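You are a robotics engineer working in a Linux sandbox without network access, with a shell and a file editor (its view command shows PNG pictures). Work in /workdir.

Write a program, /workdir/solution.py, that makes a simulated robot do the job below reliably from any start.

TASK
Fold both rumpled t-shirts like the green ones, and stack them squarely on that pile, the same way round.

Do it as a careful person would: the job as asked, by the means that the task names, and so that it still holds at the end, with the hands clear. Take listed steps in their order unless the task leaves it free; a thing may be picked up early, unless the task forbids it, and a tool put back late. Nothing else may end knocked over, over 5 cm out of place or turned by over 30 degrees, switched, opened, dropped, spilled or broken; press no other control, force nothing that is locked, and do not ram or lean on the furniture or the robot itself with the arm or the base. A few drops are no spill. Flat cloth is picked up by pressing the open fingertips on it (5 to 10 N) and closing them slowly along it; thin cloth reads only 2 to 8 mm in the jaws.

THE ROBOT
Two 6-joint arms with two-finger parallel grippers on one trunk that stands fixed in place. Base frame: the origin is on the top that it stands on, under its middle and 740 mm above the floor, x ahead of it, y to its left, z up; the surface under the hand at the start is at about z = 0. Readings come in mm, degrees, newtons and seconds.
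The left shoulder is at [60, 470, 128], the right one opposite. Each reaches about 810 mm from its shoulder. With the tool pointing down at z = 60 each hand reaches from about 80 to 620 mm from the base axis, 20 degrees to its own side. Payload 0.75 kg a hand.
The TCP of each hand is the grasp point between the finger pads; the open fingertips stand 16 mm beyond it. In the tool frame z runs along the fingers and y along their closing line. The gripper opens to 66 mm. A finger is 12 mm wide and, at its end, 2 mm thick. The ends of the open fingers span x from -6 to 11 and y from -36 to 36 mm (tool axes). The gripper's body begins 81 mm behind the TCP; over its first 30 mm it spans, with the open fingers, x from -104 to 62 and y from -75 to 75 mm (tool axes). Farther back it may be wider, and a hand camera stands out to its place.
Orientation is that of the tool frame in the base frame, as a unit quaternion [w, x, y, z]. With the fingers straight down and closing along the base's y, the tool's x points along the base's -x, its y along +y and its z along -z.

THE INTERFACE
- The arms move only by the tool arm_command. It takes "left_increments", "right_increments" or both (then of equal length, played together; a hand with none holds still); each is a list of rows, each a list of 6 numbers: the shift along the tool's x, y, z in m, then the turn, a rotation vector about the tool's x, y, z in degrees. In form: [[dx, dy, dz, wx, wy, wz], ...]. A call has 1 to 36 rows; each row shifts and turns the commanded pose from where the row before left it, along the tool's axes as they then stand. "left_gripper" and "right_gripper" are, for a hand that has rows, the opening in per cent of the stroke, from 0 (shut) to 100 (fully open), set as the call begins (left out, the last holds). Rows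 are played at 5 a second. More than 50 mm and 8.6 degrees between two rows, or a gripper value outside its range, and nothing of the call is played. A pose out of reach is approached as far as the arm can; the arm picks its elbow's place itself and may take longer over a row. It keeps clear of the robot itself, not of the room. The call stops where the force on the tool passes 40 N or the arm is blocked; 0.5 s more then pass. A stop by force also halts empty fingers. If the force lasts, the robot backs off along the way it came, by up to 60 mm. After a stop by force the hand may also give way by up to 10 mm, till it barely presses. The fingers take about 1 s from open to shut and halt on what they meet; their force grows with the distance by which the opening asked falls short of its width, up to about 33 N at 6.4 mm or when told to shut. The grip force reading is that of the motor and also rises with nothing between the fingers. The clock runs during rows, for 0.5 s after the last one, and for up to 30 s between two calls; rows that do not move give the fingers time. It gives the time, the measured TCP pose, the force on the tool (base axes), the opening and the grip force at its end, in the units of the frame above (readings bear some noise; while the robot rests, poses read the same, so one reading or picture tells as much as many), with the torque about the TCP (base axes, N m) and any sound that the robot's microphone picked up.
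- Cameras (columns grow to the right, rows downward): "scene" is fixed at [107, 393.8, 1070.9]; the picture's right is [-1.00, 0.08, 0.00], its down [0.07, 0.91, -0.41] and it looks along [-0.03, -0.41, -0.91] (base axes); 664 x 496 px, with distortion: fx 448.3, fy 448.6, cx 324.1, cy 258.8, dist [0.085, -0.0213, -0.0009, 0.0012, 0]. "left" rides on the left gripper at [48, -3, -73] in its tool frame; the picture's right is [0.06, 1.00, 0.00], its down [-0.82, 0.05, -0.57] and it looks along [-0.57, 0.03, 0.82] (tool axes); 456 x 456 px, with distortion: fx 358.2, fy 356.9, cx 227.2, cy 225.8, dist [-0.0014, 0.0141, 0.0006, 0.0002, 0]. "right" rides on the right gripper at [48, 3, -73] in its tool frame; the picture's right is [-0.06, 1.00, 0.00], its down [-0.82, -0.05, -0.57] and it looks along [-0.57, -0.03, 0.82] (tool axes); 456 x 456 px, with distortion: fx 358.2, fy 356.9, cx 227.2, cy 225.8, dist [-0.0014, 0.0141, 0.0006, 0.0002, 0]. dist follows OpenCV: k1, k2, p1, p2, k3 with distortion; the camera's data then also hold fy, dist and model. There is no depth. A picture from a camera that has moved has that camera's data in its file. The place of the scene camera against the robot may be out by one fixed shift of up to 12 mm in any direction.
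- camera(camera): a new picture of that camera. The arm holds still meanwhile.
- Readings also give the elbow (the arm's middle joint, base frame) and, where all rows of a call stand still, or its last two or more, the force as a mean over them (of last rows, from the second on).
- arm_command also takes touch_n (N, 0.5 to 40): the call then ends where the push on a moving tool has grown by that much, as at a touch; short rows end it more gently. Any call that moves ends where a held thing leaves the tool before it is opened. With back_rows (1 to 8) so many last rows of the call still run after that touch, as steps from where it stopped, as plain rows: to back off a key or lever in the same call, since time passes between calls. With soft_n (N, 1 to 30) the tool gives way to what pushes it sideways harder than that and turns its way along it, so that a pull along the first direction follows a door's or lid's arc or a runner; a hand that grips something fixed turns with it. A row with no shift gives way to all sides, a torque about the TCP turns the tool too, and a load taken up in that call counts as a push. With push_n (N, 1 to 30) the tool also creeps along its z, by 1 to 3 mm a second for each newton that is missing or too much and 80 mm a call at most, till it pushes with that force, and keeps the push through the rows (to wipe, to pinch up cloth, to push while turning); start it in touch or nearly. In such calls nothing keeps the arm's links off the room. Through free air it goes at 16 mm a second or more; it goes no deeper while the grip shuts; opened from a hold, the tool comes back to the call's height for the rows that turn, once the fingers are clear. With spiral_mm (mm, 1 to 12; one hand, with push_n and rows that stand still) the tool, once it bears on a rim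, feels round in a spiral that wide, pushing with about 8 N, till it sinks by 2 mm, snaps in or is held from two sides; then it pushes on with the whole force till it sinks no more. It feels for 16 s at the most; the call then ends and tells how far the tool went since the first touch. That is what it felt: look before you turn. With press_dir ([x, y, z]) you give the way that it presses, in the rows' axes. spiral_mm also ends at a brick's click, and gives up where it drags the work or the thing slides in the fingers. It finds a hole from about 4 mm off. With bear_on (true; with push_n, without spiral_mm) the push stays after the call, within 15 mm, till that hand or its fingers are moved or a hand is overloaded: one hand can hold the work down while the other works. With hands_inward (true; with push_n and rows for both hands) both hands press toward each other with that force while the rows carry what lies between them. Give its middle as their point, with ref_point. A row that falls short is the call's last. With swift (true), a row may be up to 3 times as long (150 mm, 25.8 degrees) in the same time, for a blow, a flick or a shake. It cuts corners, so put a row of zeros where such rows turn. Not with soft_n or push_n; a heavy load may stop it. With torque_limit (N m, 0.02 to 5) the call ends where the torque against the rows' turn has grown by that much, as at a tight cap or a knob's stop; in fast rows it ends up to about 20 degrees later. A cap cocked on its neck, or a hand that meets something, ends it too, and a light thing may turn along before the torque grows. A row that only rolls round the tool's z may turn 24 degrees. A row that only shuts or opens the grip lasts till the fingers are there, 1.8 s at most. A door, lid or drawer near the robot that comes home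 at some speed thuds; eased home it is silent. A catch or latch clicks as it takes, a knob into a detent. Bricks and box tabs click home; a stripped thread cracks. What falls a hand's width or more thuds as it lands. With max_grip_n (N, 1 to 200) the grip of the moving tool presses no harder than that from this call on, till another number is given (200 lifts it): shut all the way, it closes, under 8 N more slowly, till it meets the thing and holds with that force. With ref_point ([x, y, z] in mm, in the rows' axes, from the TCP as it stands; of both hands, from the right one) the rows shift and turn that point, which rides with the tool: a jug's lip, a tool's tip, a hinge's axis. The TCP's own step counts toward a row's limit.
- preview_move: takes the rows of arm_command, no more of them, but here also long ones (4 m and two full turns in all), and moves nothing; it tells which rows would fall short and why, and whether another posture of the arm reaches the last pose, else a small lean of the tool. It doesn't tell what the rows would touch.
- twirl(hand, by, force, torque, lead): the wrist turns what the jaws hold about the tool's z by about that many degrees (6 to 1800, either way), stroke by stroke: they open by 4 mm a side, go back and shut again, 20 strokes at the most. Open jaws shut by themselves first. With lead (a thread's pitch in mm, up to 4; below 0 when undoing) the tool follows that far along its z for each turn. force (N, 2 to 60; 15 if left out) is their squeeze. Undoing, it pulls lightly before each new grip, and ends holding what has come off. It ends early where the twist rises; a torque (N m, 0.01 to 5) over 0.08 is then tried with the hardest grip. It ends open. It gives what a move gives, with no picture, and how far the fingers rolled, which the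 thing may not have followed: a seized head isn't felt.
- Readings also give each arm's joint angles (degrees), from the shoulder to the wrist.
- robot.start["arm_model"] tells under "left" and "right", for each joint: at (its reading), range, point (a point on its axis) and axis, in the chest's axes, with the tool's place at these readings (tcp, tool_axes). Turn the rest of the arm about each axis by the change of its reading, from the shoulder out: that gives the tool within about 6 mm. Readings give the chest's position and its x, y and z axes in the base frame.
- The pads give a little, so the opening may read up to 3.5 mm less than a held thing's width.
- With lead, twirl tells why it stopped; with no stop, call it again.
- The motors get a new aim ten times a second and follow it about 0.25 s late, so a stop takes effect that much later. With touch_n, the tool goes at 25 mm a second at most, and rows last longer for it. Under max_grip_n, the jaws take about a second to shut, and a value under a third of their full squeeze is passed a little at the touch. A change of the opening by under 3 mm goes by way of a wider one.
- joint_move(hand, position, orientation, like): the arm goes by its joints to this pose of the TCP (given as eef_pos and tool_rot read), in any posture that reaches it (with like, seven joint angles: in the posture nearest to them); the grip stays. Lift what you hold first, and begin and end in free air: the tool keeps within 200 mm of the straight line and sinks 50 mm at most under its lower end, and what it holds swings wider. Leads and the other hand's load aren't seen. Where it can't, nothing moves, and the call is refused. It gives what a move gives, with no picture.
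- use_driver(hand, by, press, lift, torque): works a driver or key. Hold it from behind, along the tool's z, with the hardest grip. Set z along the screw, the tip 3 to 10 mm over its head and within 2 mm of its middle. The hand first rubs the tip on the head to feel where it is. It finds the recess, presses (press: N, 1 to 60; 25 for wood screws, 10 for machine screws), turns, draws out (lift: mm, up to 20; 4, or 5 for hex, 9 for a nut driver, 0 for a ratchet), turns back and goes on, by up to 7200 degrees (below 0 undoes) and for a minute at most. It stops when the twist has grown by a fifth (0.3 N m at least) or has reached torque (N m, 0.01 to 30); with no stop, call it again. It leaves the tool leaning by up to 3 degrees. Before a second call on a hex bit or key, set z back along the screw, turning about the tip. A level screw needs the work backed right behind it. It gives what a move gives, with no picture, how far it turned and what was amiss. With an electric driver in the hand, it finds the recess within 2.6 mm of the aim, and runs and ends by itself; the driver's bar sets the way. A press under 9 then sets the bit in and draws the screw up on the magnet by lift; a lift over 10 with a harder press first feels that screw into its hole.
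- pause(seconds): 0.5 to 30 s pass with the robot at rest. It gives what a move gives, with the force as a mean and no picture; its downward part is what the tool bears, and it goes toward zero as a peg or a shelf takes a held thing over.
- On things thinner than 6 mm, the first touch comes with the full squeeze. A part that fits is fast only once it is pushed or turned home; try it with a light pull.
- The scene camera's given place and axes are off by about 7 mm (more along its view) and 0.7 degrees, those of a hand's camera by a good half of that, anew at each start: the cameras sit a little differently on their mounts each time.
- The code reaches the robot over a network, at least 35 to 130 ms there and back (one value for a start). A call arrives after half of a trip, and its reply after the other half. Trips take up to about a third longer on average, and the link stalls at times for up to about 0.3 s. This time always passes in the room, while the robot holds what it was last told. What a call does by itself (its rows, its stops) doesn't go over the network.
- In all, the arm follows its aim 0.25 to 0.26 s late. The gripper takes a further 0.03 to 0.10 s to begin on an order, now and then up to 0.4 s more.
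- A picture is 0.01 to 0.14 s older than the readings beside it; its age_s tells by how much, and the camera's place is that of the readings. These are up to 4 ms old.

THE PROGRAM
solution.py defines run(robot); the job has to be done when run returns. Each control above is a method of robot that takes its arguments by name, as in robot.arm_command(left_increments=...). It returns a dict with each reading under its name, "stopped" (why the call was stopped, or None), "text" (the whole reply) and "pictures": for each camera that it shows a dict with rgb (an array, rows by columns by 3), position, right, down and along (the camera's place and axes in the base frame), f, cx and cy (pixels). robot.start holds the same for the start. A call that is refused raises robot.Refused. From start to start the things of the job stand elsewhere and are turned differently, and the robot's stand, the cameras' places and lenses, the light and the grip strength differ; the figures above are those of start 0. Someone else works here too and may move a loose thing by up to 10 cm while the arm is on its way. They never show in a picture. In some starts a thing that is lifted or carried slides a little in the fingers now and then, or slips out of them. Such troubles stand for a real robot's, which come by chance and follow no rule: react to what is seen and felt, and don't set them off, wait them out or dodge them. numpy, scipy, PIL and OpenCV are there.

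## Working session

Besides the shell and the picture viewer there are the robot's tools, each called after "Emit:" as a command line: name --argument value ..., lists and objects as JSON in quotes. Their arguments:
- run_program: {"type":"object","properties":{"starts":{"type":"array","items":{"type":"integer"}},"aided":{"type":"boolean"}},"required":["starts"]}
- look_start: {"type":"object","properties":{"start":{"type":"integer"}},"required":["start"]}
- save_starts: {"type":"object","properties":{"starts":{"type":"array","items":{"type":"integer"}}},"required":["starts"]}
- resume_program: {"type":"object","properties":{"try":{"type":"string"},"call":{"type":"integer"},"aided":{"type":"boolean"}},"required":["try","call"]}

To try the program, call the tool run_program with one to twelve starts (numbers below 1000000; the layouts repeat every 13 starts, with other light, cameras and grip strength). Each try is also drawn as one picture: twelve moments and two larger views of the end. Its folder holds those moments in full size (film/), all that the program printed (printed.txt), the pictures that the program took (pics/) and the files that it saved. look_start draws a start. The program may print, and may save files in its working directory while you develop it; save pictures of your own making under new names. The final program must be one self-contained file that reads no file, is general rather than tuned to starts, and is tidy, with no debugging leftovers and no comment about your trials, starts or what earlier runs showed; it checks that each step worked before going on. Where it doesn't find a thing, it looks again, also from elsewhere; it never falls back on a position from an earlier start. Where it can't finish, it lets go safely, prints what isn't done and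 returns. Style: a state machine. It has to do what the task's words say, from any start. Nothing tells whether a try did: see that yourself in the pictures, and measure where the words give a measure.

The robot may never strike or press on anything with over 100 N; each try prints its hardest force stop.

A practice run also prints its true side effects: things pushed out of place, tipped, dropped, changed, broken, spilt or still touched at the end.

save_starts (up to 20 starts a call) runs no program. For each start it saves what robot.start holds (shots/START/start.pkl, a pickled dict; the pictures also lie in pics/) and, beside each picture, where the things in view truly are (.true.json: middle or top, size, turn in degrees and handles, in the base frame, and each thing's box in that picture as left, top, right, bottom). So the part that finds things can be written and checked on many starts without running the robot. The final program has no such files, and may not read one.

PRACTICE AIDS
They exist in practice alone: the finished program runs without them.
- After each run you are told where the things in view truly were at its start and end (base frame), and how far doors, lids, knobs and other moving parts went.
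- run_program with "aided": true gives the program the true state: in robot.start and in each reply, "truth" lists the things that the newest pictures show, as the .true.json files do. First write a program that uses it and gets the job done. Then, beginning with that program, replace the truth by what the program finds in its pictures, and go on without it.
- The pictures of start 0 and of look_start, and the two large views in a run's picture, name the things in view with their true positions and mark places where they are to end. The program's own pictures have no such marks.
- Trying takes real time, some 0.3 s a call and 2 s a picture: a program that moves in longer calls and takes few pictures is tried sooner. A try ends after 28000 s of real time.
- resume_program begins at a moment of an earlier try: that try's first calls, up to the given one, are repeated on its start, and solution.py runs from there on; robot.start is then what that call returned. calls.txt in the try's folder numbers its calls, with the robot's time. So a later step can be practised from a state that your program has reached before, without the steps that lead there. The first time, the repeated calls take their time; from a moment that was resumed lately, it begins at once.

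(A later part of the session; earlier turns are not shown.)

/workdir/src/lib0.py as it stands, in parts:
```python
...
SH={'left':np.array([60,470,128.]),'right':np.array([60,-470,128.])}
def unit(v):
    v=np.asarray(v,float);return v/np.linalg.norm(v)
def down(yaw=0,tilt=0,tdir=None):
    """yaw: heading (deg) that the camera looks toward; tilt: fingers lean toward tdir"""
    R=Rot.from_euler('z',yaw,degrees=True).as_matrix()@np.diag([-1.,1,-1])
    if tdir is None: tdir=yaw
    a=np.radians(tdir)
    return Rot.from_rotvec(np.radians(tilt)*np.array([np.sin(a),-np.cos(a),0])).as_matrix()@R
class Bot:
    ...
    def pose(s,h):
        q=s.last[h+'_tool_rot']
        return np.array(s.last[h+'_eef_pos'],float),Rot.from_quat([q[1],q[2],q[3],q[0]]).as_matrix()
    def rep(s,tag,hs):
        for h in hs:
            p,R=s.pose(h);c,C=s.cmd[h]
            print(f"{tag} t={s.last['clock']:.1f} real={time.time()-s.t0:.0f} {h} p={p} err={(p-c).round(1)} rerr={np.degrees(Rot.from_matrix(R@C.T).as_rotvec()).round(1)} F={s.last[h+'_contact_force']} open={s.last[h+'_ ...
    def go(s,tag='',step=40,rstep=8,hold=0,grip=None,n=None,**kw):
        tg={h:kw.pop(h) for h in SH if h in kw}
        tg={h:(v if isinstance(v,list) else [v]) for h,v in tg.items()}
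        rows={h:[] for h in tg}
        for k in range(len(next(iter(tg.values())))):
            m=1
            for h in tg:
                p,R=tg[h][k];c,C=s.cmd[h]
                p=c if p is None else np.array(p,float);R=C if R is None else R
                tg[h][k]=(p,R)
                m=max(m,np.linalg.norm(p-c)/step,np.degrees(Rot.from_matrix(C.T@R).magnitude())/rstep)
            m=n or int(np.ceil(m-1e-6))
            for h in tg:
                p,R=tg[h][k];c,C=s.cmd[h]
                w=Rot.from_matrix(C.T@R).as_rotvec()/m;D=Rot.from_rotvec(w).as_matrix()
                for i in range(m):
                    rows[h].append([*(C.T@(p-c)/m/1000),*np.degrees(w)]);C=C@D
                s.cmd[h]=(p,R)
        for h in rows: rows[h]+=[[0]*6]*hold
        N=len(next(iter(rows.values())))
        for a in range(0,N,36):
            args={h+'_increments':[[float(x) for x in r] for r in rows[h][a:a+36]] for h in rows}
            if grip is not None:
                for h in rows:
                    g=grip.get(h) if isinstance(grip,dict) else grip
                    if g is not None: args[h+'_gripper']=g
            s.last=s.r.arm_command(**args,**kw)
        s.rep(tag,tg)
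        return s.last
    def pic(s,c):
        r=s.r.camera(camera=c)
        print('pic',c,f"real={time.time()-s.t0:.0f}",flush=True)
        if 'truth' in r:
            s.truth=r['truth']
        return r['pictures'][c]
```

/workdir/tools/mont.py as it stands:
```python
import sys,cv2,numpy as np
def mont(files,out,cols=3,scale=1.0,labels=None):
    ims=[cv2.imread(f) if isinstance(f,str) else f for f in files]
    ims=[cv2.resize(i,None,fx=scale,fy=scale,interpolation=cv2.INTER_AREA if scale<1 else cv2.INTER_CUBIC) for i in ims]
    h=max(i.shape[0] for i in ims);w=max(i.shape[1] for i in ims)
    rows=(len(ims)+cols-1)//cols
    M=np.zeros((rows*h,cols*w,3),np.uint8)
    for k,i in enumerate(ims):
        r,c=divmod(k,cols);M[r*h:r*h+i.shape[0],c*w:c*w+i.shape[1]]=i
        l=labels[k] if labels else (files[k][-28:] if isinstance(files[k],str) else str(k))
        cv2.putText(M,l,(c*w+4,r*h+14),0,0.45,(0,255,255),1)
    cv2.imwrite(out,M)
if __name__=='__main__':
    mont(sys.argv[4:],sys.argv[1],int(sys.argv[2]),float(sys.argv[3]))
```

Emit:
run_program --starts '[12]' --aided true

```text
start 12: the program ran to its end; ended at 28 s after 19 calls; force stops 0; side effects: tee yellow is still touched; picture: runs/003_start12/film.png
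truly, at the start (base frame, mm): yellow t-shirt middle [340.0, -459.0, 22.0], its own corners (two of the hem, then the upper outer ends) [[366.0, -432.0, 6.0], [387.0, -437.0, 2.0], [306.0, -414.0, 3.0], [422.0, -487.0, 1.0]], the middle of its top edge [303.0, -487.0, 4.0], 25% lying open; blue t-shirt middle [26.0, 257.0, 22.0], its own corners (two of the hem, then the upper outer ends) [[108.0, 283.0, 2.0], [12.0, 340.0, 1.0], [-42.0, 313.0, 1.0], [139.0, 216.0, 1.0]], the middle of its top edge [-35.0, 245.0, 2.0], 26% lying open; folded green t-shirt middle [350.0, 294.0, 30.0], turned 91.0 degrees; folded green t-shirt middle [344.0, 289.0, 10.0], turned 89.0 degrees; red plug middle [292.0, -698.0, 7.0], turned 0.0 degrees
truly, at the end (base frame, mm): yellow t-shirt middle [307.0, -77.0, 529.0], its own corners (two of the hem, then the upper outer ends) [[319.0, -27.0, 490.0], [316.0, -38.0, 438.0], [254.0, -64.0, 428.0], [331.0, -34.0, 529.0]], the middle of its top edge [308.0, -98.0, 485.0], 14% lying open; blue t-shirt middle [26.0, 257.0, 22.0], its own corners (two of the hem, then the upper outer ends) [[108.0, 283.0, 2.0], [12.0, 340.0, 1.0], [-42.0, 313.0, 1.0], [139.0, 216.0, 1.0]], the middle of its top edge [-35.0, 245.0, 2.0], 26% lying open; folded green t-shirt middle [350.0, 294.0, 30.0], turned 91.0 degrees; folded green t-shirt middle [344.0, 289.0, 10.0], turned 89.0 degrees
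] rerr=[ 0.  -0.5  0.1] F=[0.0, -0.6, 0.5] open=65.9 ff=0.0 stop=None
touch t=20.0 real=39 right p=[ 344.7 -459.2   25.2] err=[ 4.7 -0.2 25.2] rerr=[ 0.  -0.9  0.2] F=[0.2, 0.1, 3.3] open=65.9 ff=0.0 stop=stopped in row 12 (right hand): the force on the tool changed by as much as was asked; the commanded pose now lies on the row's line, as far along as the tool got
close t=23.3 real=76 right p=[ 344.8 -460.2   25.7] err=[ 4.8 -1.2 25.7] rerr=[ 0.  -0.9 -0.2] F=[1.5, -1.2, 4.3] open=10.3 ff=31.1 stop=None
clock: 23.3
left_eef_pos: [396.3, 470.6, 270.7]
left_tool_rot: [-0.007, 0.0, 1.0, -0.001]
left_contact_force: [-0.2, -0.4, 0.4]
left_mean force: [0.17, 0.04, 0.19]
left_torque: [-0.02, 0.03, -0.01]
left_opening: 65.9
left_finger_force: 0.1
left_joint angles: [-0.1, -3.4, 0.0, 85.9, 0.1, 98.4, -0.2]
left_elbow: [101.8, 469.9, 431.0]
right_eef_pos: [344.8, -460.2, 25.7]
right_tool_rot: [0.008, 0.002, 1.0, 0.0]
right_contact_force: [1.5, -1.2, 4.3]
right_mean force: [1.36, -0.96, 3.52]
right_torque: [0.01, 0.06, 0.0]
right_opening: 10.3
right_finger_force: 31.1
right_joint angles: [2.0, 0.2, 0.0, 132.3, -0.1, 46.7, 2.2]
right_elbow: [120.0, -468.0, 427.9]
right joints allow a turn about the tool's z of: [170.0, -170.0]
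chest position: [0.0, -0.0, 128.0]
chest axes: [[1.0, 0.0, 0.0001], [0.0, 1.0, -0.0001], [-0.0001, 0.0001, 1.0]]
pic right real=78
lift t=27.8 real=117 right p=[295.7 -97.6 568.5] err=[-4.3  2.4 18.5] rerr=[-0.9 -0.4 -0.2] F=[-1.4, -1.8, -2.1] open=9.4 ff=28.1 stop=None
pic scene real=118
pic right real=119
[{'name': 'yellow t-shirt', 'centre': [307.0, -77.0, 529.0], 'corners': [[388.0, -46.0, 537.0], [262.0, -9.0, 533.0], [264.0, -151.0, 466.0], [382.0, -91.0, 549.0]], 'top_z': 601.0, 'own_corners': [[319.0, -27.0, 490.0], [316.0, -38.0, 438.0], [255.0, -64.0, 428.0], [331.0, -34.0, 529.0]], 'lies_open': 0.14, 'neck': [308.0, -98.0, 485.0]}, {'name': 'blue t-shirt', 'centre': [26.0, 257.0, 22.0], 'corners': [[149.0, 224.0, 2.0], [83.0, 340.0, 7.0], [-65.0, 325.0, 13.0], [-45.0, 193.0, 4.0]], 'top_z': 60.0, 'own_corners': [[108.0, 283.0, 2.0], [12.0, 340.0, 1.0], [-42.0, 313.0, 1.0], [139.0, 216.0, 1.0]], 'lies_open': 0.26, 'neck': [-35.0, 245.0, 2.0]}, {'name': 'folded green t-shirt', 'centre': [350.0, 294.0, 30.0], 'size': [180.0, 199.0, 20.0], 'yaw': 91.0, 'tilt': 0, 'foot_top_z': [20.0, 41.0]}, {'name': 'folded green t-shirt', 'centre': [344.0, 289.0, 10.0], 'size': [180.0, 199.0, 20.0], 'yaw': 89.0, 'tilt': 0, 'foot_top_z': [-2.0, 22.0]}]
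```

```bash
cd /workdir/runs/003_start12; ls . pics film; cat calls.txt | cut -c1-200; grep -E "real=" printed.txt | cut -c1-330; head -c 200 printed.txt; grep -n "pictures" printed.txt | cut -c1-900
```

```text
.:
calls.txt
film
film.png
pics
printed.txt
solution.py

film:
00_0s.png
01_5s.png
02_5s.png
03_12s.png
04_12s.png
05_17s.png
06_17s.png
07_23s.png
08_23s.png
09_28s.png
10_28s.png
11_28s.png

pics:
000_left.json
000_left.png
000_right.json
000_right.png
000_scene.json
000_scene.png
011_right.json
011_right.png
014_right.json
014_right.png
020_right.json
020_right.png
022_scene.json
022_scene.png
023_right.json
023_right.png
1 2.4 s arm_command
2 3.1 s arm_command
3 3.9 s arm_command
4 5.5 s arm_command
5 6.2 s arm_command
6 8.6 s arm_command
7 9.8 s arm_command
8 11.5 s arm_command
9 11.6 s camera
10 12.8 s arm_command
11 15.3 s arm_command
12 15.4 s camera
13 16.8 s arm_command
14 20.0 s arm_command
15 23.3 s arm_command
16 23.4 s camera
17 27.8 s arm_command
18 27.9 s camera
19 27.9 s camera
a t=2.4 real=2 right p=[ 277.4 -104.5  247.2] err=[-2.6 -4.5 -2.8] rerr=[-0.9 -0.3 -0.2] F=[-1.2, -3.2, -1.6] open=65.9 ff=0.0 stop=None
hold t=3.1 real=2 right p=[ 277.5 -104.3  247.3] err=[-2.5 -4.3 -2.7] rerr=[-0.9 -0.3 -0.2] F=[-1.0, -3.5, -1.9] open=65.9 ff=0.1 stop=None
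hold t=3.9 real=3 right p=[ 277.5 -104.2  247.3] err=[-2.5 -4.2 -2.7] rerr=[-0.9 -0.3 -0.2] F=[-1.0, -2.1, -1.0] open=65.9 ff=0.2 stop=None
b t=5.5 real=4 right p=[ 282.1 -102.4   51.2] err=[ 2.1 -2.4  1.2] rerr=[-0.3 -0.5 -0. ] F=[-0.9, -0.1, 0.5] open=65.9 ff=0.2 stop=None
hold t=6.2 real=5 right p=[ 282.3 -101.8   50.3] err=[ 2.3 -1.8  0.3] rerr=[-0.2 -0.6 -0. ] F=[0.0, -0.8, 1.5] open=65.9 ff=0.1 stop=None
touch t=8.6 real=7 right p=[ 282.5 -101.1   18.1] err=[ 2.5 -1.1 18.1] rerr=[-0.2 -0.5 -0. ] F=[0.3, 1.3, 2.1] open=65.9 ff=0.2 stop=stopped in row 9 (right hand): the force on the tool changed by as much as was asked; the commanded pose now lies on the row's line, as far along as the tool got
hold t=9.8 real=8 right p=[ 282.4 -101.1   18.2] err=[ 2.4 -1.1 18.2] rerr=[-0.1 -0.6 -0.1] F=[1.1, 2.6, 1.1] open=65.9 ff=0.0 stop=None
push t=11.5 real=10 right p=[ 282.5 -101.    18.1] err=[ 2.5 -1.  18.1] rerr=[-0.  -0.8  0.3] F=[-0.6, -0.5, 7.6] open=65.9 ff=0.1 stop=None
pic right real=12
up t=12.8 real=12 right p=[ 281.  -104.9  104.3] err=[ 1.  -4.9  4.3] rerr=[-1.9  0.1 -0. ] F=[0.8, 0.2, -2.1] open=65.9 ff=0.1 stop=None
over t=15.3 real=14 right p=[ 336.9 -459.8  212.4] err=[-3.1 -0.8 12.4] rerr=[-0.2  0.7  0. ] F=[0.0, 0.0, -1.7] open=65.9 ff=0.0 stop=None
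pic right real=15
dn t=16.8 real=17 right p=[ 341.  -459.5   78.4] err=[ 1.  -0.5 18.4] rerr=[ 0.  -0.5  0.1] F=[0.0, -0.6, 0.5] open=65.9 ff=0.0 stop=None
touch t=20.0 real=39 right p=[ 344.7 -459.2   25.2] err=[ 4.7 -0.2 25.2] rerr=[ 0.  -0.9  0.2] F=[0.2, 0.1, 3.3] open=65.9 ff=0.0 stop=stopped in row 12 (right hand): the force on the tool changed by as much as was asked; the commanded pose now lies on the row's line, as far along as the tool got
close t=23.3 real=76 right p=[ 344.8 -460.2   25.7] err=[ 4.8 -1.2 25.7] rerr=[ 0.  -0.9 -0.2] F=[1.5, -1.2, 4.3] open=10.3 ff=31.1 stop=None
pic right real=78
lift t=27.8 real=117 right p=[295.7 -97.6 568.5] err=[-4.3  2.4 18.5] rerr=[-0.9 -0.4 -0.2] F=[-1.4, -1.8, -2.1] open=9.4 ff=28.1 stop=None
pic scene real=118
pic right real=119
/workdir/runs/003_start12 [{'name': 'yellow t-shirt', 'centre': [340.0, -459.0, 22.0], 'corners': [[435.0, -475.0, 10.0], [302.0, -360.0, 14.0], [231.0, -466.0, 12.0], [382.0, -557.0, 14.0]], 'top_z':22:chest axes: [[1.0, 0.0, 0.0], [0.0, 1.0, 0.0], [0.0, 0.0, 1.0]] ['stopped', 'text', 'clock', 'left_eef_pos', 'left_tool_rot', 'left_contact_force', 'left_torque', 'left_opening', 'left_finger_force', 'left_joint angles', 'left_elbow', 'right_eef_pos', 'right_tool_rot', 'right_contact_force', 'right_torque', 'right_opening', 'right_finger_force', 'right_joint angles', 'right_elbow', "right joints allow a turn about the tool's z of", 'chest position', 'chest axes', 'truth', 'pictures'] []
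```

View /workdir/runs/003_start12/film.png

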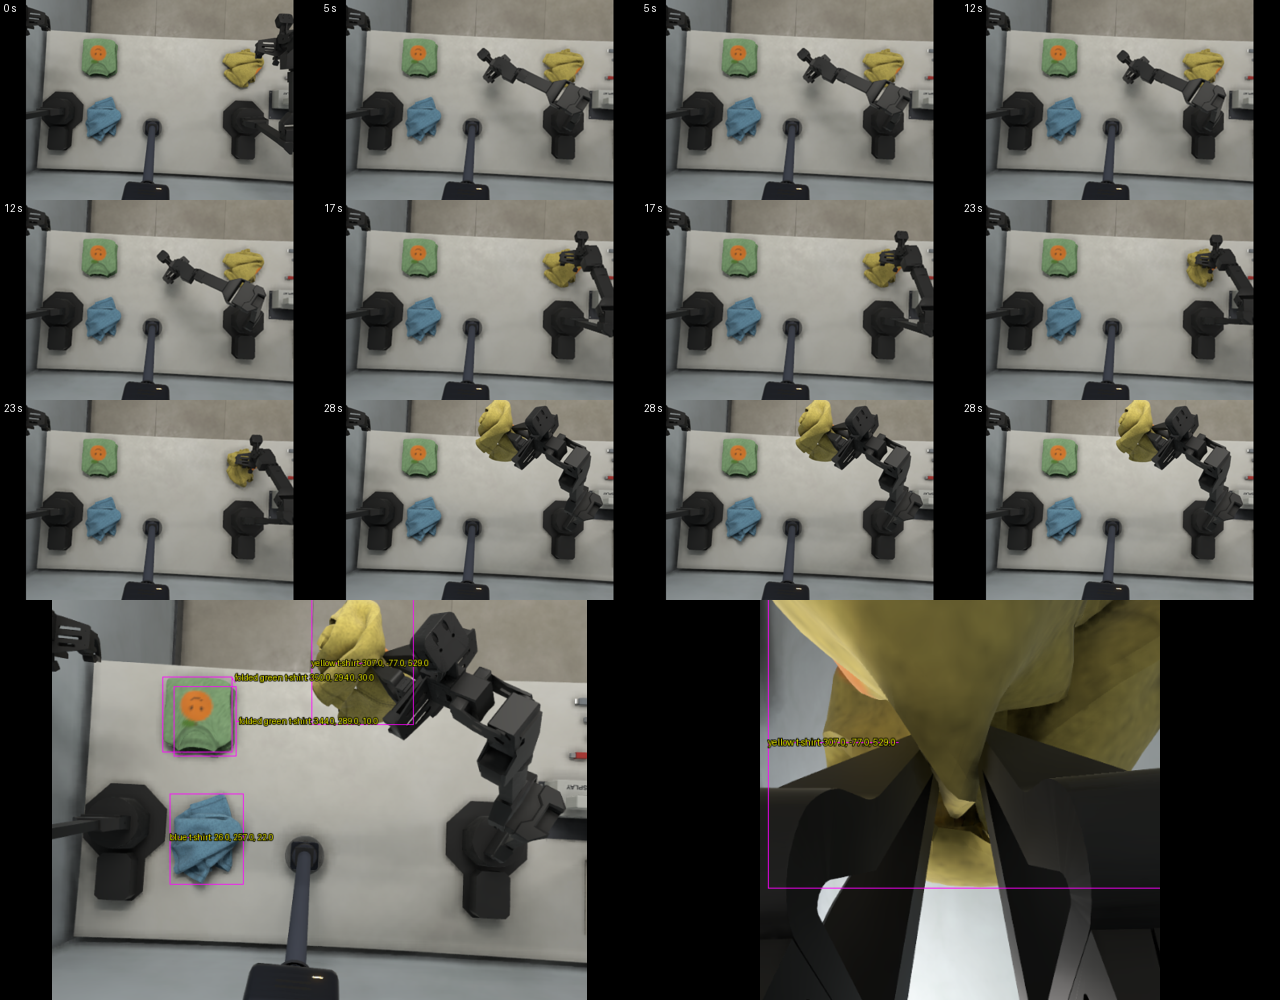

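```bash
cd /workdir && python3 - <<'E'
s=open('src/lib0.py').read()
s=s.replace("""        s.rep(tag,tg)
""","""        if s.last['stopped']:
            for h in tg: s.cmd[h]=(np.array([*s.cmd[h][0][:2],s.pose(h)[0][2]-2]),s.cmd[h][1])
        s.rep(tag,tg)
""")
s=s.replace("stop={s.last['stopped']}","stop={str(s.last['stopped'])[:70]}")
s+='''
    def th(s,name):
        for t in s.truth:
            if t['name'].startswith(name): return t
def az(h,p):
    return np.degrees(np.arctan2(p[1]-SH[h][1],p[0]-SH[h][0]))
'''
open('src/lib0.py','w').write(s)
E
cat > src/e2.py <<'E'
def run(robot):
    import os
    st=int(os.getcwd().split('start')[-1]);print('T0',time.time())
    b=Bot(robot);b.truth=robot.start['truth']
    name,h,o=('blue','left','right') if st%2 else ('yellow','right','left')
    t=b.th(name);c=np.array(t['centre'])
    k=np.array(t['own_corners'][3]) if st<9 else max(np.array(t['corners']),key=lambda q:q[1]*(1 if name=='yellow' else -1))
    d=unit((c-k)[:2]);g=k[:2]+d*15
    yaw=np.degrees(np.arctan2(d[1],d[0]))+(90 if st in(5,6) else 0);a=az(h,g)
    yaw=a+(yaw-a+90)%180-90
    b.go('over',**{h:[((*g,150),down(yaw)),((*g,40),None)]},grip=70)
    b.go('dn',**{h:((*g,8),None)},step=16)
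    b.go('close',**{h:(None,None)},grip=0)
    b.pic(h)
    H=np.array([300,-50,560]);s=1 if o=='left' else -1
    V=np.array([250,s*330-20,250])
    b.go('lift',step=49,**{h:[((*g,300),None),(H,down(az(h,H),80))],o:[(None,None),(V,down(az(o,H),50))]})
    b.pic('scene');b.pic(o);print(b.th(name))
    print('T1',time.time())
E
cat src/lib0.py src/e2.py > solution.py
```

```text
(no output)
```

Emit:
run_program --starts '[5,6,7,8,11,12]' --aided true

```text
start 5: the program ran to its end; ended at 13 s after 7 calls; force stops 0; side effects: tee blue is still touched; picture: runs/004_start5/film.png
truly, at the start (base frame, mm): yellow t-shirt middle [312.0, -364.0, 22.0], its own corners (two of the hem, then the upper outer ends) [[346.0, -347.0, 6.0], [364.0, -359.0, 2.0], [296.0, -310.0, 3.0], [380.0, -418.0, 1.0]], the middle of its top edge [268.0, -378.0, 4.0], 25% lying open; blue t-shirt middle [85.0, 235.0, 22.0], its own corners (two of the hem, then the upper outer ends) [[172.0, 228.0, 2.0], [104.0, 318.0, 1.0], [44.0, 313.0, 1.0], [175.0, 154.0, 1.0]], the middle of its top edge [25.0, 248.0, 2.0], 25% lying open; folded green t-shirt middle [350.0, 294.0, 30.0], turned 91.0 degrees; folded green t-shirt middle [344.0, 288.0, 10.0], turned 89.0 degrees; black plug middle [339.0, -741.0, 6.0], turned 0.0 degrees
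truly, at the end (base frame, mm): yellow t-shirt middle [312.0, -364.0, 22.0], its own corners (two of the hem, then the upper outer ends) [[346.0, -347.0, 6.0], [364.0, -359.0, 2.0], [296.0, -310.0, 3.0], [380.0, -418.0, 1.0]], the middle of its top edge [268.0, -378.0, 4.0], 25% lying open; blue t-shirt middle [304.0, -64.0, 316.0], its own corners (two of the hem, then the upper outer ends) [[362.0, -70.0, 256.0], [249.0, -45.0, 108.0], [323.0, -53.0, 141.0], [302.0, -53.0, 552.0]], the middle of its top edge [375.0, -91.0, 360.0], 15% lying open; red plug middle [292.0, -699.0, 7.0], turned 0.0 degrees
T0 1797991202.2342727
over t=4.6 real=4 left p=[167.7 163.1  41.6] err=[ 3.8 -0.9  1.6] rerr=[ 0.3 -0.7  0.1] F=[0.6, -0.4, 1.4] open=45.9 ff=0.0 stop=None
dn t=5.6 real=10 left p=[168.6 159.8  15.3] err=[ 4.7 -4.2  7.3] rerr=[-0.7 -1.   0.1] F=[0.0, 3.3, 27.8] open=46.9 ff=2.9 stop=None
close t=7.8 real=30 left p=[166.1 156.8  15.4] err=[ 2.2 -7.2  7.4] rerr=[-1.4 -1.1 -0.1] F=[-1.8, 0.6, 22.7] open=2.4 ff=33.1 stop=None
pic left real=32
lift t=12.5 real=71 left p=[299.1 -54.2 553.9] err=[-0.9 -4.2 -6.1] rerr=[ 1.4 -0.6  0.1] F=[-2.0, 3.7, -3.3] open=2.4 ff=32.9 stop=None
lift t=12.5 real=71 right p=[ 250.5 -350.5  251.2] err=[ 0.5 -0.5  1.2] rerr=[-0.5 -0.4  0.1] F=[2.1, 0.2, 1.6] open=66.0 ff=0.0 stop=None
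pic scene real=74
pic right real=76
{'name': 'blue t-shirt', 'centre': [305.0, -66.0, 316.0], 'corners': [[388.0, -109.0, 313.0], [337.0, 24.0, 227.0], [240.0, -39.0, 119.0], [295.0, -158.0, 199.0]], 'top_z': 568.0, 'own_corners': [[363.0, -73.0, 257.0], [253.0, -49.0, 107.0], [325.0, -57.0, 141.0], [302.0, -53.0, 552.0]], 'lies_open': 0.15, 'neck': [375.0, -95.0, 361.0]}
T1 1797991277.7975926

start 6: the program ran to its end; ended at 11 s after 7 calls; force stops 1, the hardest at 44 N; side effects: tee yellow is still touched; picture: runs/004_start6/film.png
truly, at the start (base frame, mm): yellow t-shirt middle [303.0, -458.0, 22.0], its own corners (two of the hem, then the upper outer ends) [[337.0, -441.0, 6.0], [355.0, -454.0, 2.0], [289.0, -403.0, 3.0], [369.0, -514.0, 1.0]], the middle of its top edge [259.0, -470.0, 4.0], 25% lying open; blue t-shirt middle [86.0, 204.0, 22.0], its own corners (two of the hem, then the upper outer ends) [[170.0, 183.0, 2.0], [118.0, 282.0, 1.0], [58.0, 287.0, 1.0], [161.0, 110.0, 1.0]], the middle of its top edge [29.0, 226.0, 2.0], 26% lying open; folded green t-shirt middle [350.0, 294.0, 30.0], turned 91.0 degrees; folded green t-shirt middle [344.0, 289.0, 10.0], turned 89.0 degrees
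truly, at the end (base frame, mm): yellow t-shirt middle [288.0, -8.0, 381.0], its own corners (two of the hem, then the upper outer ends) [[329.0, 31.0, 467.0], [228.0, 30.0, 293.0], [228.0, 14.0, 202.0], [344.0, 5.0, 368.0]], the middle of its top edge [320.0, -19.0, 275.0], 11% lying open; blue t-shirt middle [86.0, 204.0, 22.0], its own corners (two of the hem, then the upper outer ends) [[170.0, 183.0, 2.0], [118.0, 282.0, 1.0], [58.0, 287.0, 1.0], [161.0, 110.0, 1.0]], the middle of its top edge [29.0, 226.0, 2.0], 26% lying open; folded green t-shirt middle [350.0, 294.0, 30.0], turned 91.0 degrees; folded green t-shirt middle [344.0, 289.0, 10.0], turned 89.0 degrees
T0 1797991204.187933
over t=2.6 real=4 right p=[ 361.3 -501.9   43.8] err=[3.7 2.4 3.8] rerr=[ 0.  -0.6 -0.1] F=[0.3, -1.1, 1.1] open=46.0 ff=0.1 stop=None
dn t=4.5 real=28 right p=[ 367.8 -502.4   27.8] err=[10.2  1.9  2. ] rerr=[-0.  -2.4  0. ] F=[-0.6, -0.4, 5.4] open=46.0 ff=0.0 stop=stopped in row 2 (right hand): the force on the tool passed its limit 
close t=6.5 real=51 right p=[ 365.7 -501.8   29.5] err=[8.1 2.5 3.7] rerr=[ 0.1 -2.1  0.1] F=[-0.1, 0.2, 0.2] open=2.0 ff=23.2 stop=None
pic right real=54
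lift t=10.6 real=84 left p=[251.4 312.  250. ] err=[1.4 2.  0. ] rerr=[ 0.8 -0.1  0. ] F=[1.8, -0.3, 2.2] open=66.0 ff=0.2 stop=None
lift t=10.6 real=84 right p=[281.5 -42.3 552.2] err=[-18.5   7.7  -7.8] rerr=[-1.9 -2.2  0.4] F=[-1.7, -3.0, -3.4] open=2.0 ff=23.4 stop=None
pic scene real=86
pic left real=90
{'name': 'yellow t-shirt', 'centre': [288.0, -6.0, 381.0], 'corners': [[357.0, -18.0, 300.0], [303.0, 50.0, 378.0], [223.0, 41.0, 313.0], [254.0, -66.0, 241.0]], 'top_z': 566.0, 'own_corners': [[327.0, 34.0, 467.0], [229.0, 33.0, 293.0], [228.0, 18.0, 203.0], [345.0, 8.0, 369.0]], 'lies_open': 0.11, 'neck': [321.0, -16.0, 275.0]}
T1 1797991294.349916

start 7: the program ran to its end; ended at 14 s after 7 calls; force stops 0; side effects: tee blue is still touched; picture: runs/004_start7/film.png
truly, at the start (base frame, mm): yellow t-shirt middle [319.0, -372.0, 22.0], its own corners (two of the hem, then the upper outer ends) [[351.0, -351.0, 6.0], [370.0, -361.0, 2.0], [297.0, -320.0, 3.0], [392.0, -418.0, 1.0]], the middle of its top edge [277.0, -391.0, 4.0], 25% lying open; blue t-shirt middle [73.0, 216.0, 22.0], its own corners (two of the hem, then the upper outer ends) [[157.0, 193.0, 2.0], [106.0, 293.0, 1.0], [46.0, 300.0, 1.0], [147.0, 120.0, 1.0]], the middle of its top edge [16.0, 239.0, 2.0], 26% lying open; folded green t-shirt middle [350.0, 294.0, 30.0], turned 91.0 degrees; folded green t-shirt middle [344.0, 288.0, 10.0], turned 89.0 degrees
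truly, at the end (base frame, mm): yellow t-shirt middle [319.0, -372.0, 22.0], its own corners (two of the hem, then the upper outer ends) [[351.0, -351.0, 6.0], [370.0, -361.0, 2.0], [297.0, -320.0, 3.0], [392.0, -418.0, 1.0]], the middle of its top edge [277.0, -391.0, 4.0], 25% lying open; blue t-shirt middle [312.0, -66.0, 297.0], its own corners (two of the hem, then the upper outer ends) [[245.0, -72.0, 253.0], [380.0, -68.0, 99.0], [320.0, -86.0, 113.0], [310.0, -76.0, 558.0]], the middle of its top edge [249.0, -67.0, 325.0], 14% lying open
T0 1797991204.2588327
over t=3.4 real=2 left p=[138.5 132.7  39.3] err=[ 0.7  0.8 -0.7] rerr=[ 0.7 -0.7  0. ] F=[-0.3, -0.6, 0.5] open=46.0 ff=0.0 stop=None
dn t=4.3 real=6 left p=[139.7 126.4  20. ] err=[ 1.9 -5.5 12. ] rerr=[-1.2 -1.1 -0.8] F=[-1.2, 4.1, 31.8] open=45.3 ff=0.0 stop=None
close t=9.9 real=58 left p=[136.9 123.4  19.5] err=[-0.9 -8.5 11.5] rerr=[-2.  -1.  -0.4] F=[-3.1, -1.0, 29.0] open=6.2 ff=5.7 stop=None
pic left real=60
lift t=14.1 real=95 left p=[299.1 -52.  553.8] err=[-0.9 -2.  -6.2] rerr=[ 1.3 -0.2  0.1] F=[-0.3, -1.3, 1.3] open=5.1 ff=2.7 stop=None
lift t=14.1 real=95 right p=[ 251.1 -351.8  250.9] err=[ 1.1 -1.8  0.9] rerr=[ 0.  -0.6 -0. ] F=[2.0, 0.1, 0.7] open=66.0 ff=0.1 stop=None
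pic scene real=97
pic right real=98
{'name': 'blue t-shirt', 'centre': [313.0, -67.0, 297.0], 'corners': [[393.0, -71.0, 104.0], [291.0, 7.0, 183.0], [238.0, -57.0, 374.0], [306.0, -154.0, 222.0]], 'top_z': 565.0, 'own_corners': [[246.0, -73.0, 253.0], [382.0, -71.0, 99.0], [322.0, -89.0, 113.0], [310.0, -75.0, 558.0]], 'lies_open': 0.14, 'neck': [250.0, -68.0, 325.0]}
T1 1797991302.6567593

start 8: the program ran to its end; ended at 12 s after 7 calls; force stops 1, the hardest at 44 N; side effects: tee yellow is still touched; picture: runs/004_start8/film.png
truly, at the start (base frame, mm): yellow t-shirt middle [277.0, -397.0, 22.0], its own corners (two of the hem, then the upper outer ends) [[314.0, -389.0, 6.0], [328.0, -405.0, 2.0], [274.0, -341.0, 3.0], [330.0, -466.0, 1.0]], the middle of its top edge [231.0, -400.0, 4.0], 25% lying open; blue t-shirt middle [83.0, 235.0, 22.0], its own corners (two of the hem, then the upper outer ends) [[169.0, 243.0, 2.0], [88.0, 319.0, 1.0], [29.0, 305.0, 1.0], [185.0, 170.0, 1.0]], the middle of its top edge [22.0, 237.0, 2.0], 26% lying open; folded green t-shirt middle [350.0, 294.0, 30.0], turned 91.0 degrees; folded green t-shirt middle [344.0, 288.0, 10.0], turned 89.0 degrees; red plug middle [292.0, -699.0, 7.0], turned 0.0 degrees; grey plug middle [433.0, -706.0, 6.0], turned 0.0 degrees; blue plug middle [386.0, -731.0, 7.0], turned 0.0 degrees; black plug middle [339.0, -741.0, 6.0], turned 0.0 degrees
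truly, at the end (base frame, mm): yellow t-shirt middle [295.0, -25.0, 416.0], its own corners (two of the hem, then the upper outer ends) [[246.0, 3.0, 430.0], [265.0, -59.0, 289.0], [283.0, -58.0, 223.0], [285.0, 26.0, 489.0]], the middle of its top edge [305.0, 37.0, 348.0], 11% lying open; blue t-shirt middle [83.0, 235.0, 22.0], its own corners (two of the hem, then the upper outer ends) [[169.0, 243.0, 2.0], [88.0, 319.0, 1.0], [29.0, 305.0, 1.0], [185.0, 170.0, 1.0]], the middle of its top edge [22.0, 237.0, 2.0], 26% lying open; folded green t-shirt middle [350.0, 294.0, 30.0], turned 91.0 degrees; folded green t-shirt middle [344.0, 288.0, 10.0], turned 89.0 degrees
T0 1797991204.2824492
over t=2.6 real=4 right p=[ 321.5 -453.1   42.9] err=[0.6 1.  2.9] rerr=[ 0.  -0.3  0.1] F=[0.5, -0.1, 1.3] open=45.9 ff=0.0 stop=None
dn t=4.4 real=20 right p=[ 327.8 -452.8   24.8] err=[6.9 1.3 2. ] rerr=[-0.1 -2.1 -0.1] F=[-0.6, 0.1, 5.7] open=45.9 ff=0.1 stop=stopped in row 2 (right hand): the force on the tool passed its limit 
close t=6.2 real=43 right p=[ 326.4 -452.8   25.9] err=[5.5 1.3 3.1] rerr=[-0.  -1.6 -0.2] F=[0.9, 0.9, 0.6] open=4.0 ff=17.2 stop=None
pic right real=46
lift t=11.6 real=107 left p=[249.5 311.1 250.6] err=[-0.5  1.1  0.6] rerr=[ 0.5 -0.7  0. ] F=[1.4, -0.5, 1.4] open=66.0 ff=0.1 stop=None
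lift t=11.6 real=107 right p=[286.3 -45.8 554.4] err=[-13.7   4.2  -5.6] rerr=[-1.2 -1.6 -0.1] F=[-2.4, -2.3, -4.2] open=3.3 ff=28.1 stop=None
pic scene real=110
pic left real=114
{'name': 'yellow t-shirt', 'centre': [294.0, -22.0, 416.0], 'corners': [[368.0, -24.0, 277.0], [333.0, 47.0, 311.0], [232.0, -15.0, 433.0], [284.0, -107.0, 400.0]], 'top_z': 565.0, 'own_corners': [[244.0, 3.0, 430.0], [264.0, -55.0, 288.0], [282.0, -49.0, 222.0], [282.0, 27.0, 490.0]], 'lies_open': 0.11, 'neck': [298.0, 43.0, 350.0]}
T1 1797991318.5773783

start 11: the program ran to its end; ended at 11 s after 7 calls; force stops 1, the hardest at 40 N; side effects: none; picture: runs/004_start11/film.png
truly, at the start (base frame, mm): yellow t-shirt middle [297.0, -391.0, 22.0], its own corners (two of the hem, then the upper outer ends) [[320.0, -361.0, 6.0], [342.0, -365.0, 2.0], [259.0, -349.0, 3.0], [382.0, -411.0, 1.0]], the middle of its top edge [263.0, -423.0, 4.0], 25% lying open; blue t-shirt middle [40.0, 232.0, 22.0], its own corners (two of the hem, then the upper outer ends) [[125.0, 253.0, 2.0], [32.0, 316.0, 1.0], [-24.0, 292.0, 1.0], [151.0, 184.0, 1.0]], the middle of its top edge [-20.0, 224.0, 2.0], 26% lying open; folded green t-shirt middle [350.0, 294.0, 30.0], turned 91.0 degrees; folded green t-shirt middle [344.0, 289.0, 10.0], turned 89.0 degrees
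truly, at the end (base frame, mm): yellow t-shirt middle [297.0, -391.0, 22.0], its own corners (two of the hem, then the upper outer ends) [[320.0, -361.0, 6.0], [342.0, -365.0, 2.0], [259.0, -349.0, 3.0], [382.0, -411.0, 1.0]], the middle of its top edge [263.0, -423.0, 4.0], 25% lying open; blue t-shirt middle [40.0, 232.0, 22.0], its own corners (two of the hem, then the upper outer ends) [[125.0, 253.0, 2.0], [32.0, 316.0, 1.0], [-24.0, 292.0, 1.0], [151.0, 184.0, 1.0]], the middle of its top edge [-20.0, 224.0, 2.0], 26% lying open
T0 1797991203.099499
over t=2.3 real=2 left p=[237.2 361.1 179.4] err=[259.5 179.7   2. ] rerr=[ 1.  -0.2 87.6] F=[-1.0, 1.0, -1.5] open=46.1 ff=0.1 stop=stopped in row 9 (left hand): the arm was blocked (upper arm on someth
dn t=5.2 real=4 left p=[239.1 359.6  17. ] err=[261.4 178.2   9. ] rerr=[ 0.1 -0.4 87.4] F=[-1.0, 0.9, 9.5] open=46.1 ff=0.0 stop=None
close t=6.6 real=6 left p=[233.1 354.8  16.7] err=[255.4 173.4   8.7] rerr=[ 0.4  0.7 87.2] F=[-9.3, -4.4, 17.6] open=0.0 ff=25.8 stop=None
pic left real=7
lift t=10.7 real=12 left p=[394.6 523.  472.4] err=[ 94.6 573.    2. ] rerr=[23.1 18.6 59.4] F=[1.3, -1.2, 3.6] open=0.0 ff=0.1 stop=stopped in row 17 (left hand): the force on the tool passed its limit 
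lift t=10.7 real=12 right p=[ 253.9 -340.8  286.7] err=[3.9 9.2 2. ] rerr=[ -9.8  16.3 -19.9] F=[-1.8, 1.0, -2.6] open=66.1 ff=0.0 stop=stopped in row 17 (left hand): the force on the tool passed its limit 
pic scene real=14
pic right real=14
{'name': 'blue t-shirt', 'centre': [40.0, 232.0, 22.0], 'corners': [[161.0, 192.0, 2.0], [102.0, 311.0, 7.0], [-45.0, 305.0, 13.0], [-34.0, 172.0, 4.0]], 'top_z': 60.0, 'own_corners': [[125.0, 253.0, 2.0], [32.0, 316.0, 1.0], [-24.0, 292.0, 1.0], [151.0, 184.0, 1.0]], 'lies_open': 0.26, 'neck': [-20.0, 224.0, 2.0]}
T1 1797991217.3585246

start 12: the program ran to its end; ended at 15 s after 7 calls; force stops 0; side effects: tee yellow is still touched; picture: runs/004_start12/film.png
truly, at the start (base frame, mm): yellow t-shirt middle [340.0, -459.0, 22.0], its own corners (two of the hem, then the upper outer ends) [[366.0, -432.0, 6.0], [387.0, -437.0, 2.0], [306.0, -414.0, 3.0], [422.0, -487.0, 1.0]], the middle of its top edge [303.0, -487.0, 4.0], 25% lying open; blue t-shirt middle [26.0, 257.0, 22.0], its own corners (two of the hem, then the upper outer ends) [[108.0, 283.0, 2.0], [12.0, 340.0, 1.0], [-42.0, 313.0, 1.0], [139.0, 216.0, 1.0]], the middle of its top edge [-35.0, 245.0, 2.0], 26% lying open; folded green t-shirt middle [350.0, 294.0, 30.0], turned 91.0 degrees; folded green t-shirt middle [344.0, 289.0, 10.0], turned 89.0 degrees; red plug middle [292.0, -698.0, 7.0], turned 0.0 degrees
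truly, at the end (base frame, mm): yellow t-shirt middle [306.0, -24.0, 342.0], its own corners (two of the hem, then the upper outer ends) [[351.0, -13.0, 160.0], [331.0, 44.0, 316.0], [332.0, -68.0, 524.0], [253.0, -13.0, 152.0]], the middle of its top edge [347.0, 50.0, 341.0], 13% lying open; blue t-shirt middle [26.0, 257.0, 22.0], its own corners (two of the hem, then the upper outer ends) [[108.0, 283.0, 2.0], [12.0, 340.0, 1.0], [-42.0, 313.0, 1.0], [139.0, 216.0, 1.0]], the middle of its top edge [-35.0, 245.0, 2.0], 26% lying open; folded green t-shirt middle [350.0, 294.0, 30.0], turned 91.0 degrees; folded green t-shirt middle [344.0, 289.0, 10.0], turned 89.0 degrees
T0 1797991204.0371976
over t=4.2 real=5 right p=[ 308.8 -373.7   41.8] err=[1.4 0.3 1.8] rerr=[ 0.  -0.6  0. ] F=[0.3, -0.2, 0.8] open=46.0 ff=0.0 stop=None
dn t=5.1 real=13 right p=[ 310.9 -373.    17.3] err=[3.5 1.  9.3] rerr=[ 0.1 -0.6  0. ] F=[-2.4, -1.1, 22.0] open=46.8 ff=2.8 stop=None
close t=10.7 real=64 right p=[ 312.9 -372.4   17.9] err=[5.5 1.6 9.9] rerr=[ 0.4 -1.4  0. ] F=[-2.4, 0.3, 22.3] open=4.4 ff=9.6 stop=None
pic right real=67
lift t=14.9 real=100 left p=[249.3 312.1 251. ] err=[-0.7  2.1  1. ] rerr=[ 0.6 -0.3  0.5] F=[1.5, -0.3, 2.2] open=65.9 ff=0.1 stop=None
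lift t=14.9 real=100 right p=[298.9 -49.1 557.1] err=[-1.1  0.9 -2.9] rerr=[-1.2  0.2  0.6] F=[-2.4, -2.4, -3.9] open=3.6 ff=6.2 stop=None
pic scene real=101
pic left real=105
{'name': 'yellow t-shirt', 'centre': [307.0, -24.0, 342.0], 'corners': [[377.0, 44.0, 379.0], [326.0, 78.0, 301.0], [237.0, -79.0, 191.0], [328.0, -80.0, 239.0]], 'top_z': 565.0, 'own_corners': [[352.0, -13.0, 160.0], [330.0, 45.0, 316.0], [332.0, -68.0, 524.0], [254.0, -14.0, 151.0]], 'lies_open': 0.13, 'neck': [346.0, 52.0, 342.0]}
T1 1797991308.9721844
```

```bash
cd /workdir/runs; for d in 00[4-9]*; do echo $d; cut -c1-330 $d/printed.txt; done
```

```text
004_start11
T0 1797991203.099499
over t=2.3 real=2 left p=[237.2 361.1 179.4] err=[259.5 179.7   2. ] rerr=[ 1.  -0.2 87.6] F=[-1.0, 1.0, -1.5] open=46.1 ff=0.1 stop=stopped in row 9 (left hand): the arm was blocked (upper arm on someth
dn t=5.2 real=4 left p=[239.1 359.6  17. ] err=[261.4 178.2   9. ] rerr=[ 0.1 -0.4 87.4] F=[-1.0, 0.9, 9.5] open=46.1 ff=0.0 stop=None
close t=6.6 real=6 left p=[233.1 354.8  16.7] err=[255.4 173.4   8.7] rerr=[ 0.4  0.7 87.2] F=[-9.3, -4.4, 17.6] open=0.0 ff=25.8 stop=None
pic left real=7
lift t=10.7 real=12 left p=[394.6 523.  472.4] err=[ 94.6 573.    2. ] rerr=[23.1 18.6 59.4] F=[1.3, -1.2, 3.6] open=0.0 ff=0.1 stop=stopped in row 17 (left hand): the force on the tool passed its limit 
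lift t=10.7 real=12 right p=[ 253.9 -340.8  286.7] err=[3.9 9.2 2. ] rerr=[ -9.8  16.3 -19.9] F=[-1.8, 1.0, -2.6] open=66.1 ff=0.0 stop=stopped in row 17 (left hand): the force on the tool passed its limit 
pic scene real=14
pic right real=14
{'name': 'blue t-shirt', 'centre': [40.0, 232.0, 22.0], 'corners': [[161.0, 192.0, 2.0], [102.0, 311.0, 7.0], [-45.0, 305.0, 13.0], [-34.0, 172.0, 4.0]], 'top_z': 60.0, 'own_corners': [[125.0, 253.0, 2.0], [32.0, 316.0, 1.0], [-24.0, 292.0, 1.0], [151.0, 184.0, 1.0]], 'lies_open': 0.26, 'neck': [-20.0, 224.0, 2.0]}
T1 1797991217.3585246
004_start12
T0 1797991204.0371976
over t=4.2 real=5 right p=[ 308.8 -373.7   41.8] err=[1.4 0.3 1.8] rerr=[ 0.  -0.6  0. ] F=[0.3, -0.2, 0.8] open=46.0 ff=0.0 stop=None
dn t=5.1 real=13 right p=[ 310.9 -373.    17.3] err=[3.5 1.  9.3] rerr=[ 0.1 -0.6  0. ] F=[-2.4, -1.1, 22.0] open=46.8 ff=2.8 stop=None
close t=10.7 real=64 right p=[ 312.9 -372.4   17.9] err=[5.5 1.6 9.9] rerr=[ 0.4 -1.4  0. ] F=[-2.4, 0.3, 22.3] open=4.4 ff=9.6 stop=None
pic right real=67
lift t=14.9 real=100 left p=[249.3 312.1 251. ] err=[-0.7  2.1  1. ] rerr=[ 0.6 -0.3  0.5] F=[1.5, -0.3, 2.2] open=65.9 ff=0.1 stop=None
lift t=14.9 real=100 right p=[298.9 -49.1 557.1] err=[-1.1  0.9 -2.9] rerr=[-1.2  0.2  0.6] F=[-2.4, -2.4, -3.9] open=3.6 ff=6.2 stop=None
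pic scene real=101
pic left real=105
{'name': 'yellow t-shirt', 'centre': [307.0, -24.0, 342.0], 'corners': [[377.0, 44.0, 379.0], [326.0, 78.0, 301.0], [237.0, -79.0, 191.0], [328.0, -80.0, 239.0]], 'top_z': 565.0, 'own_corners': [[352.0, -13.0, 160.0], [330.0, 45.0, 316.0], [332.0, -68.0, 524.0], [254.0, -14.0, 151.0]], 'lies_open': 0.13, 'neck': [346.0, 52.0, 34
T1 1797991308.9721844
004_start5
T0 1797991202.2342727
over t=4.6 real=4 left p=[167.7 163.1  41.6] err=[ 3.8 -0.9  1.6] rerr=[ 0.3 -0.7  0.1] F=[0.6, -0.4, 1.4] open=45.9 ff=0.0 stop=None
dn t=5.6 real=10 left p=[168.6 159.8  15.3] err=[ 4.7 -4.2  7.3] rerr=[-0.7 -1.   0.1] F=[0.0, 3.3, 27.8] open=46.9 ff=2.9 stop=None
close t=7.8 real=30 left p=[166.1 156.8  15.4] err=[ 2.2 -7.2  7.4] rerr=[-1.4 -1.1 -0.1] F=[-1.8, 0.6, 22.7] open=2.4 ff=33.1 stop=None
pic left real=32
lift t=12.5 real=71 left p=[299.1 -54.2 553.9] err=[-0.9 -4.2 -6.1] rerr=[ 1.4 -0.6  0.1] F=[-2.0, 3.7, -3.3] open=2.4 ff=32.9 stop=None
lift t=12.5 real=71 right p=[ 250.5 -350.5  251.2] err=[ 0.5 -0.5  1.2] rerr=[-0.5 -0.4  0.1] F=[2.1, 0.2, 1.6] open=66.0 ff=0.0 stop=None
pic scene real=74
pic right real=76
{'name': 'blue t-shirt', 'centre': [305.0, -66.0, 316.0], 'corners': [[388.0, -109.0, 313.0], [337.0, 24.0, 227.0], [240.0, -39.0, 119.0], [295.0, -158.0, 199.0]], 'top_z': 568.0, 'own_corners': [[363.0, -73.0, 257.0], [253.0, -49.0, 107.0], [325.0, -57.0, 141.0], [302.0, -53.0, 552.0]], 'lies_open': 0.15, 'neck': [375.0, -95.0,
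T1 1797991277.7975926
004_start6
T0 1797991204.187933
over t=2.6 real=4 right p=[ 361.3 -501.9   43.8] err=[3.7 2.4 3.8] rerr=[ 0.  -0.6 -0.1] F=[0.3, -1.1, 1.1] open=46.0 ff=0.1 stop=None
dn t=4.5 real=28 right p=[ 367.8 -502.4   27.8] err=[10.2  1.9  2. ] rerr=[-0.  -2.4  0. ] F=[-0.6, -0.4, 5.4] open=46.0 ff=0.0 stop=stopped in row 2 (right hand): the force on the tool passed its limit 
close t=6.5 real=51 right p=[ 365.7 -501.8   29.5] err=[8.1 2.5 3.7] rerr=[ 0.1 -2.1  0.1] F=[-0.1, 0.2, 0.2] open=2.0 ff=23.2 stop=None
pic right real=54
lift t=10.6 real=84 left p=[251.4 312.  250. ] err=[1.4 2.  0. ] rerr=[ 0.8 -0.1  0. ] F=[1.8, -0.3, 2.2] open=66.0 ff=0.2 stop=None
lift t=10.6 real=84 right p=[281.5 -42.3 552.2] err=[-18.5   7.7  -7.8] rerr=[-1.9 -2.2  0.4] F=[-1.7, -3.0, -3.4] open=2.0 ff=23.4 stop=None
pic scene real=86
pic left real=90
{'name': 'yellow t-shirt', 'centre': [288.0, -6.0, 381.0], 'corners': [[357.0, -18.0, 300.0], [303.0, 50.0, 378.0], [223.0, 41.0, 313.0], [254.0, -66.0, 241.0]], 'top_z': 566.0, 'own_corners': [[327.0, 34.0, 467.0], [229.0, 33.0, 293.0], [228.0, 18.0, 203.0], [345.0, 8.0, 369.0]], 'lies_open': 0.11, 'neck': [321.0, -16.0, 275.0]
T1 1797991294.349916
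004_start7
T0 1797991204.2588327
over t=3.4 real=2 left p=[138.5 132.7  39.3] err=[ 0.7  0.8 -0.7] rerr=[ 0.7 -0.7  0. ] F=[-0.3, -0.6, 0.5] open=46.0 ff=0.0 stop=None
dn t=4.3 real=6 left p=[139.7 126.4  20. ] err=[ 1.9 -5.5 12. ] rerr=[-1.2 -1.1 -0.8] F=[-1.2, 4.1, 31.8] open=45.3 ff=0.0 stop=None
close t=9.9 real=58 left p=[136.9 123.4  19.5] err=[-0.9 -8.5 11.5] rerr=[-2.  -1.  -0.4] F=[-3.1, -1.0, 29.0] open=6.2 ff=5.7 stop=None
pic left real=60
lift t=14.1 real=95 left p=[299.1 -52.  553.8] err=[-0.9 -2.  -6.2] rerr=[ 1.3 -0.2  0.1] F=[-0.3, -1.3, 1.3] open=5.1 ff=2.7 stop=None
lift t=14.1 real=95 right p=[ 251.1 -351.8  250.9] err=[ 1.1 -1.8  0.9] rerr=[ 0.  -0.6 -0. ] F=[2.0, 0.1, 0.7] open=66.0 ff=0.1 stop=None
pic scene real=97
pic right real=98
{'name': 'blue t-shirt', 'centre': [313.0, -67.0, 297.0], 'corners': [[393.0, -71.0, 104.0], [291.0, 7.0, 183.0], [238.0, -57.0, 374.0], [306.0, -154.0, 222.0]], 'top_z': 565.0, 'own_corners': [[246.0, -73.0, 253.0], [382.0, -71.0, 99.0], [322.0, -89.0, 113.0], [310.0, -75.0, 558.0]], 'lies_open': 0.14, 'neck': [250.0, -68.0, 32
T1 1797991302.6567593
004_start8
T0 1797991204.2824492
over t=2.6 real=4 right p=[ 321.5 -453.1   42.9] err=[0.6 1.  2.9] rerr=[ 0.  -0.3  0.1] F=[0.5, -0.1, 1.3] open=45.9 ff=0.0 stop=None
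dn t=4.4 real=20 right p=[ 327.8 -452.8   24.8] err=[6.9 1.3 2. ] rerr=[-0.1 -2.1 -0.1] F=[-0.6, 0.1, 5.7] open=45.9 ff=0.1 stop=stopped in row 2 (right hand): the force on the tool passed its limit 
close t=6.2 real=43 right p=[ 326.4 -452.8   25.9] err=[5.5 1.3 3.1] rerr=[-0.  -1.6 -0.2] F=[0.9, 0.9, 0.6] open=4.0 ff=17.2 stop=None
pic right real=46
lift t=11.6 real=107 left p=[249.5 311.1 250.6] err=[-0.5  1.1  0.6] rerr=[ 0.5 -0.7  0. ] F=[1.4, -0.5, 1.4] open=66.0 ff=0.1 stop=None
lift t=11.6 real=107 right p=[286.3 -45.8 554.4] err=[-13.7   4.2  -5.6] rerr=[-1.2 -1.6 -0.1] F=[-2.4, -2.3, -4.2] open=3.3 ff=28.1 stop=None
pic scene real=110
pic left real=114
{'name': 'yellow t-shirt', 'centre': [294.0, -22.0, 416.0], 'corners': [[368.0, -24.0, 277.0], [333.0, 47.0, 311.0], [232.0, -15.0, 433.0], [284.0, -107.0, 400.0]], 'top_z': 565.0, 'own_corners': [[244.0, 3.0, 430.0], [264.0, -55.0, 288.0], [282.0, -49.0, 222.0], [282.0, 27.0, 490.0]], 'lies_open': 0.11, 'neck': [298.0, 43.0, 35
T1 1797991318.5773783
```

```bash
cd /workdir; ls runs/004_start5/pics; python3 tools/mont.py pics/m1.png 3 0.8 $(for s in 5 7 6 12; do ls runs/004_start$s/pics/0{0[1-9],[1-9]?}*.png 2>/dev/null; done)
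```

```text
000_left.json
000_left.png
000_right.json
000_right.png
000_scene.json
000_scene.png
005_left.json
005_left.png
008_scene.json
008_scene.png
009_right.json
009_right.png
```

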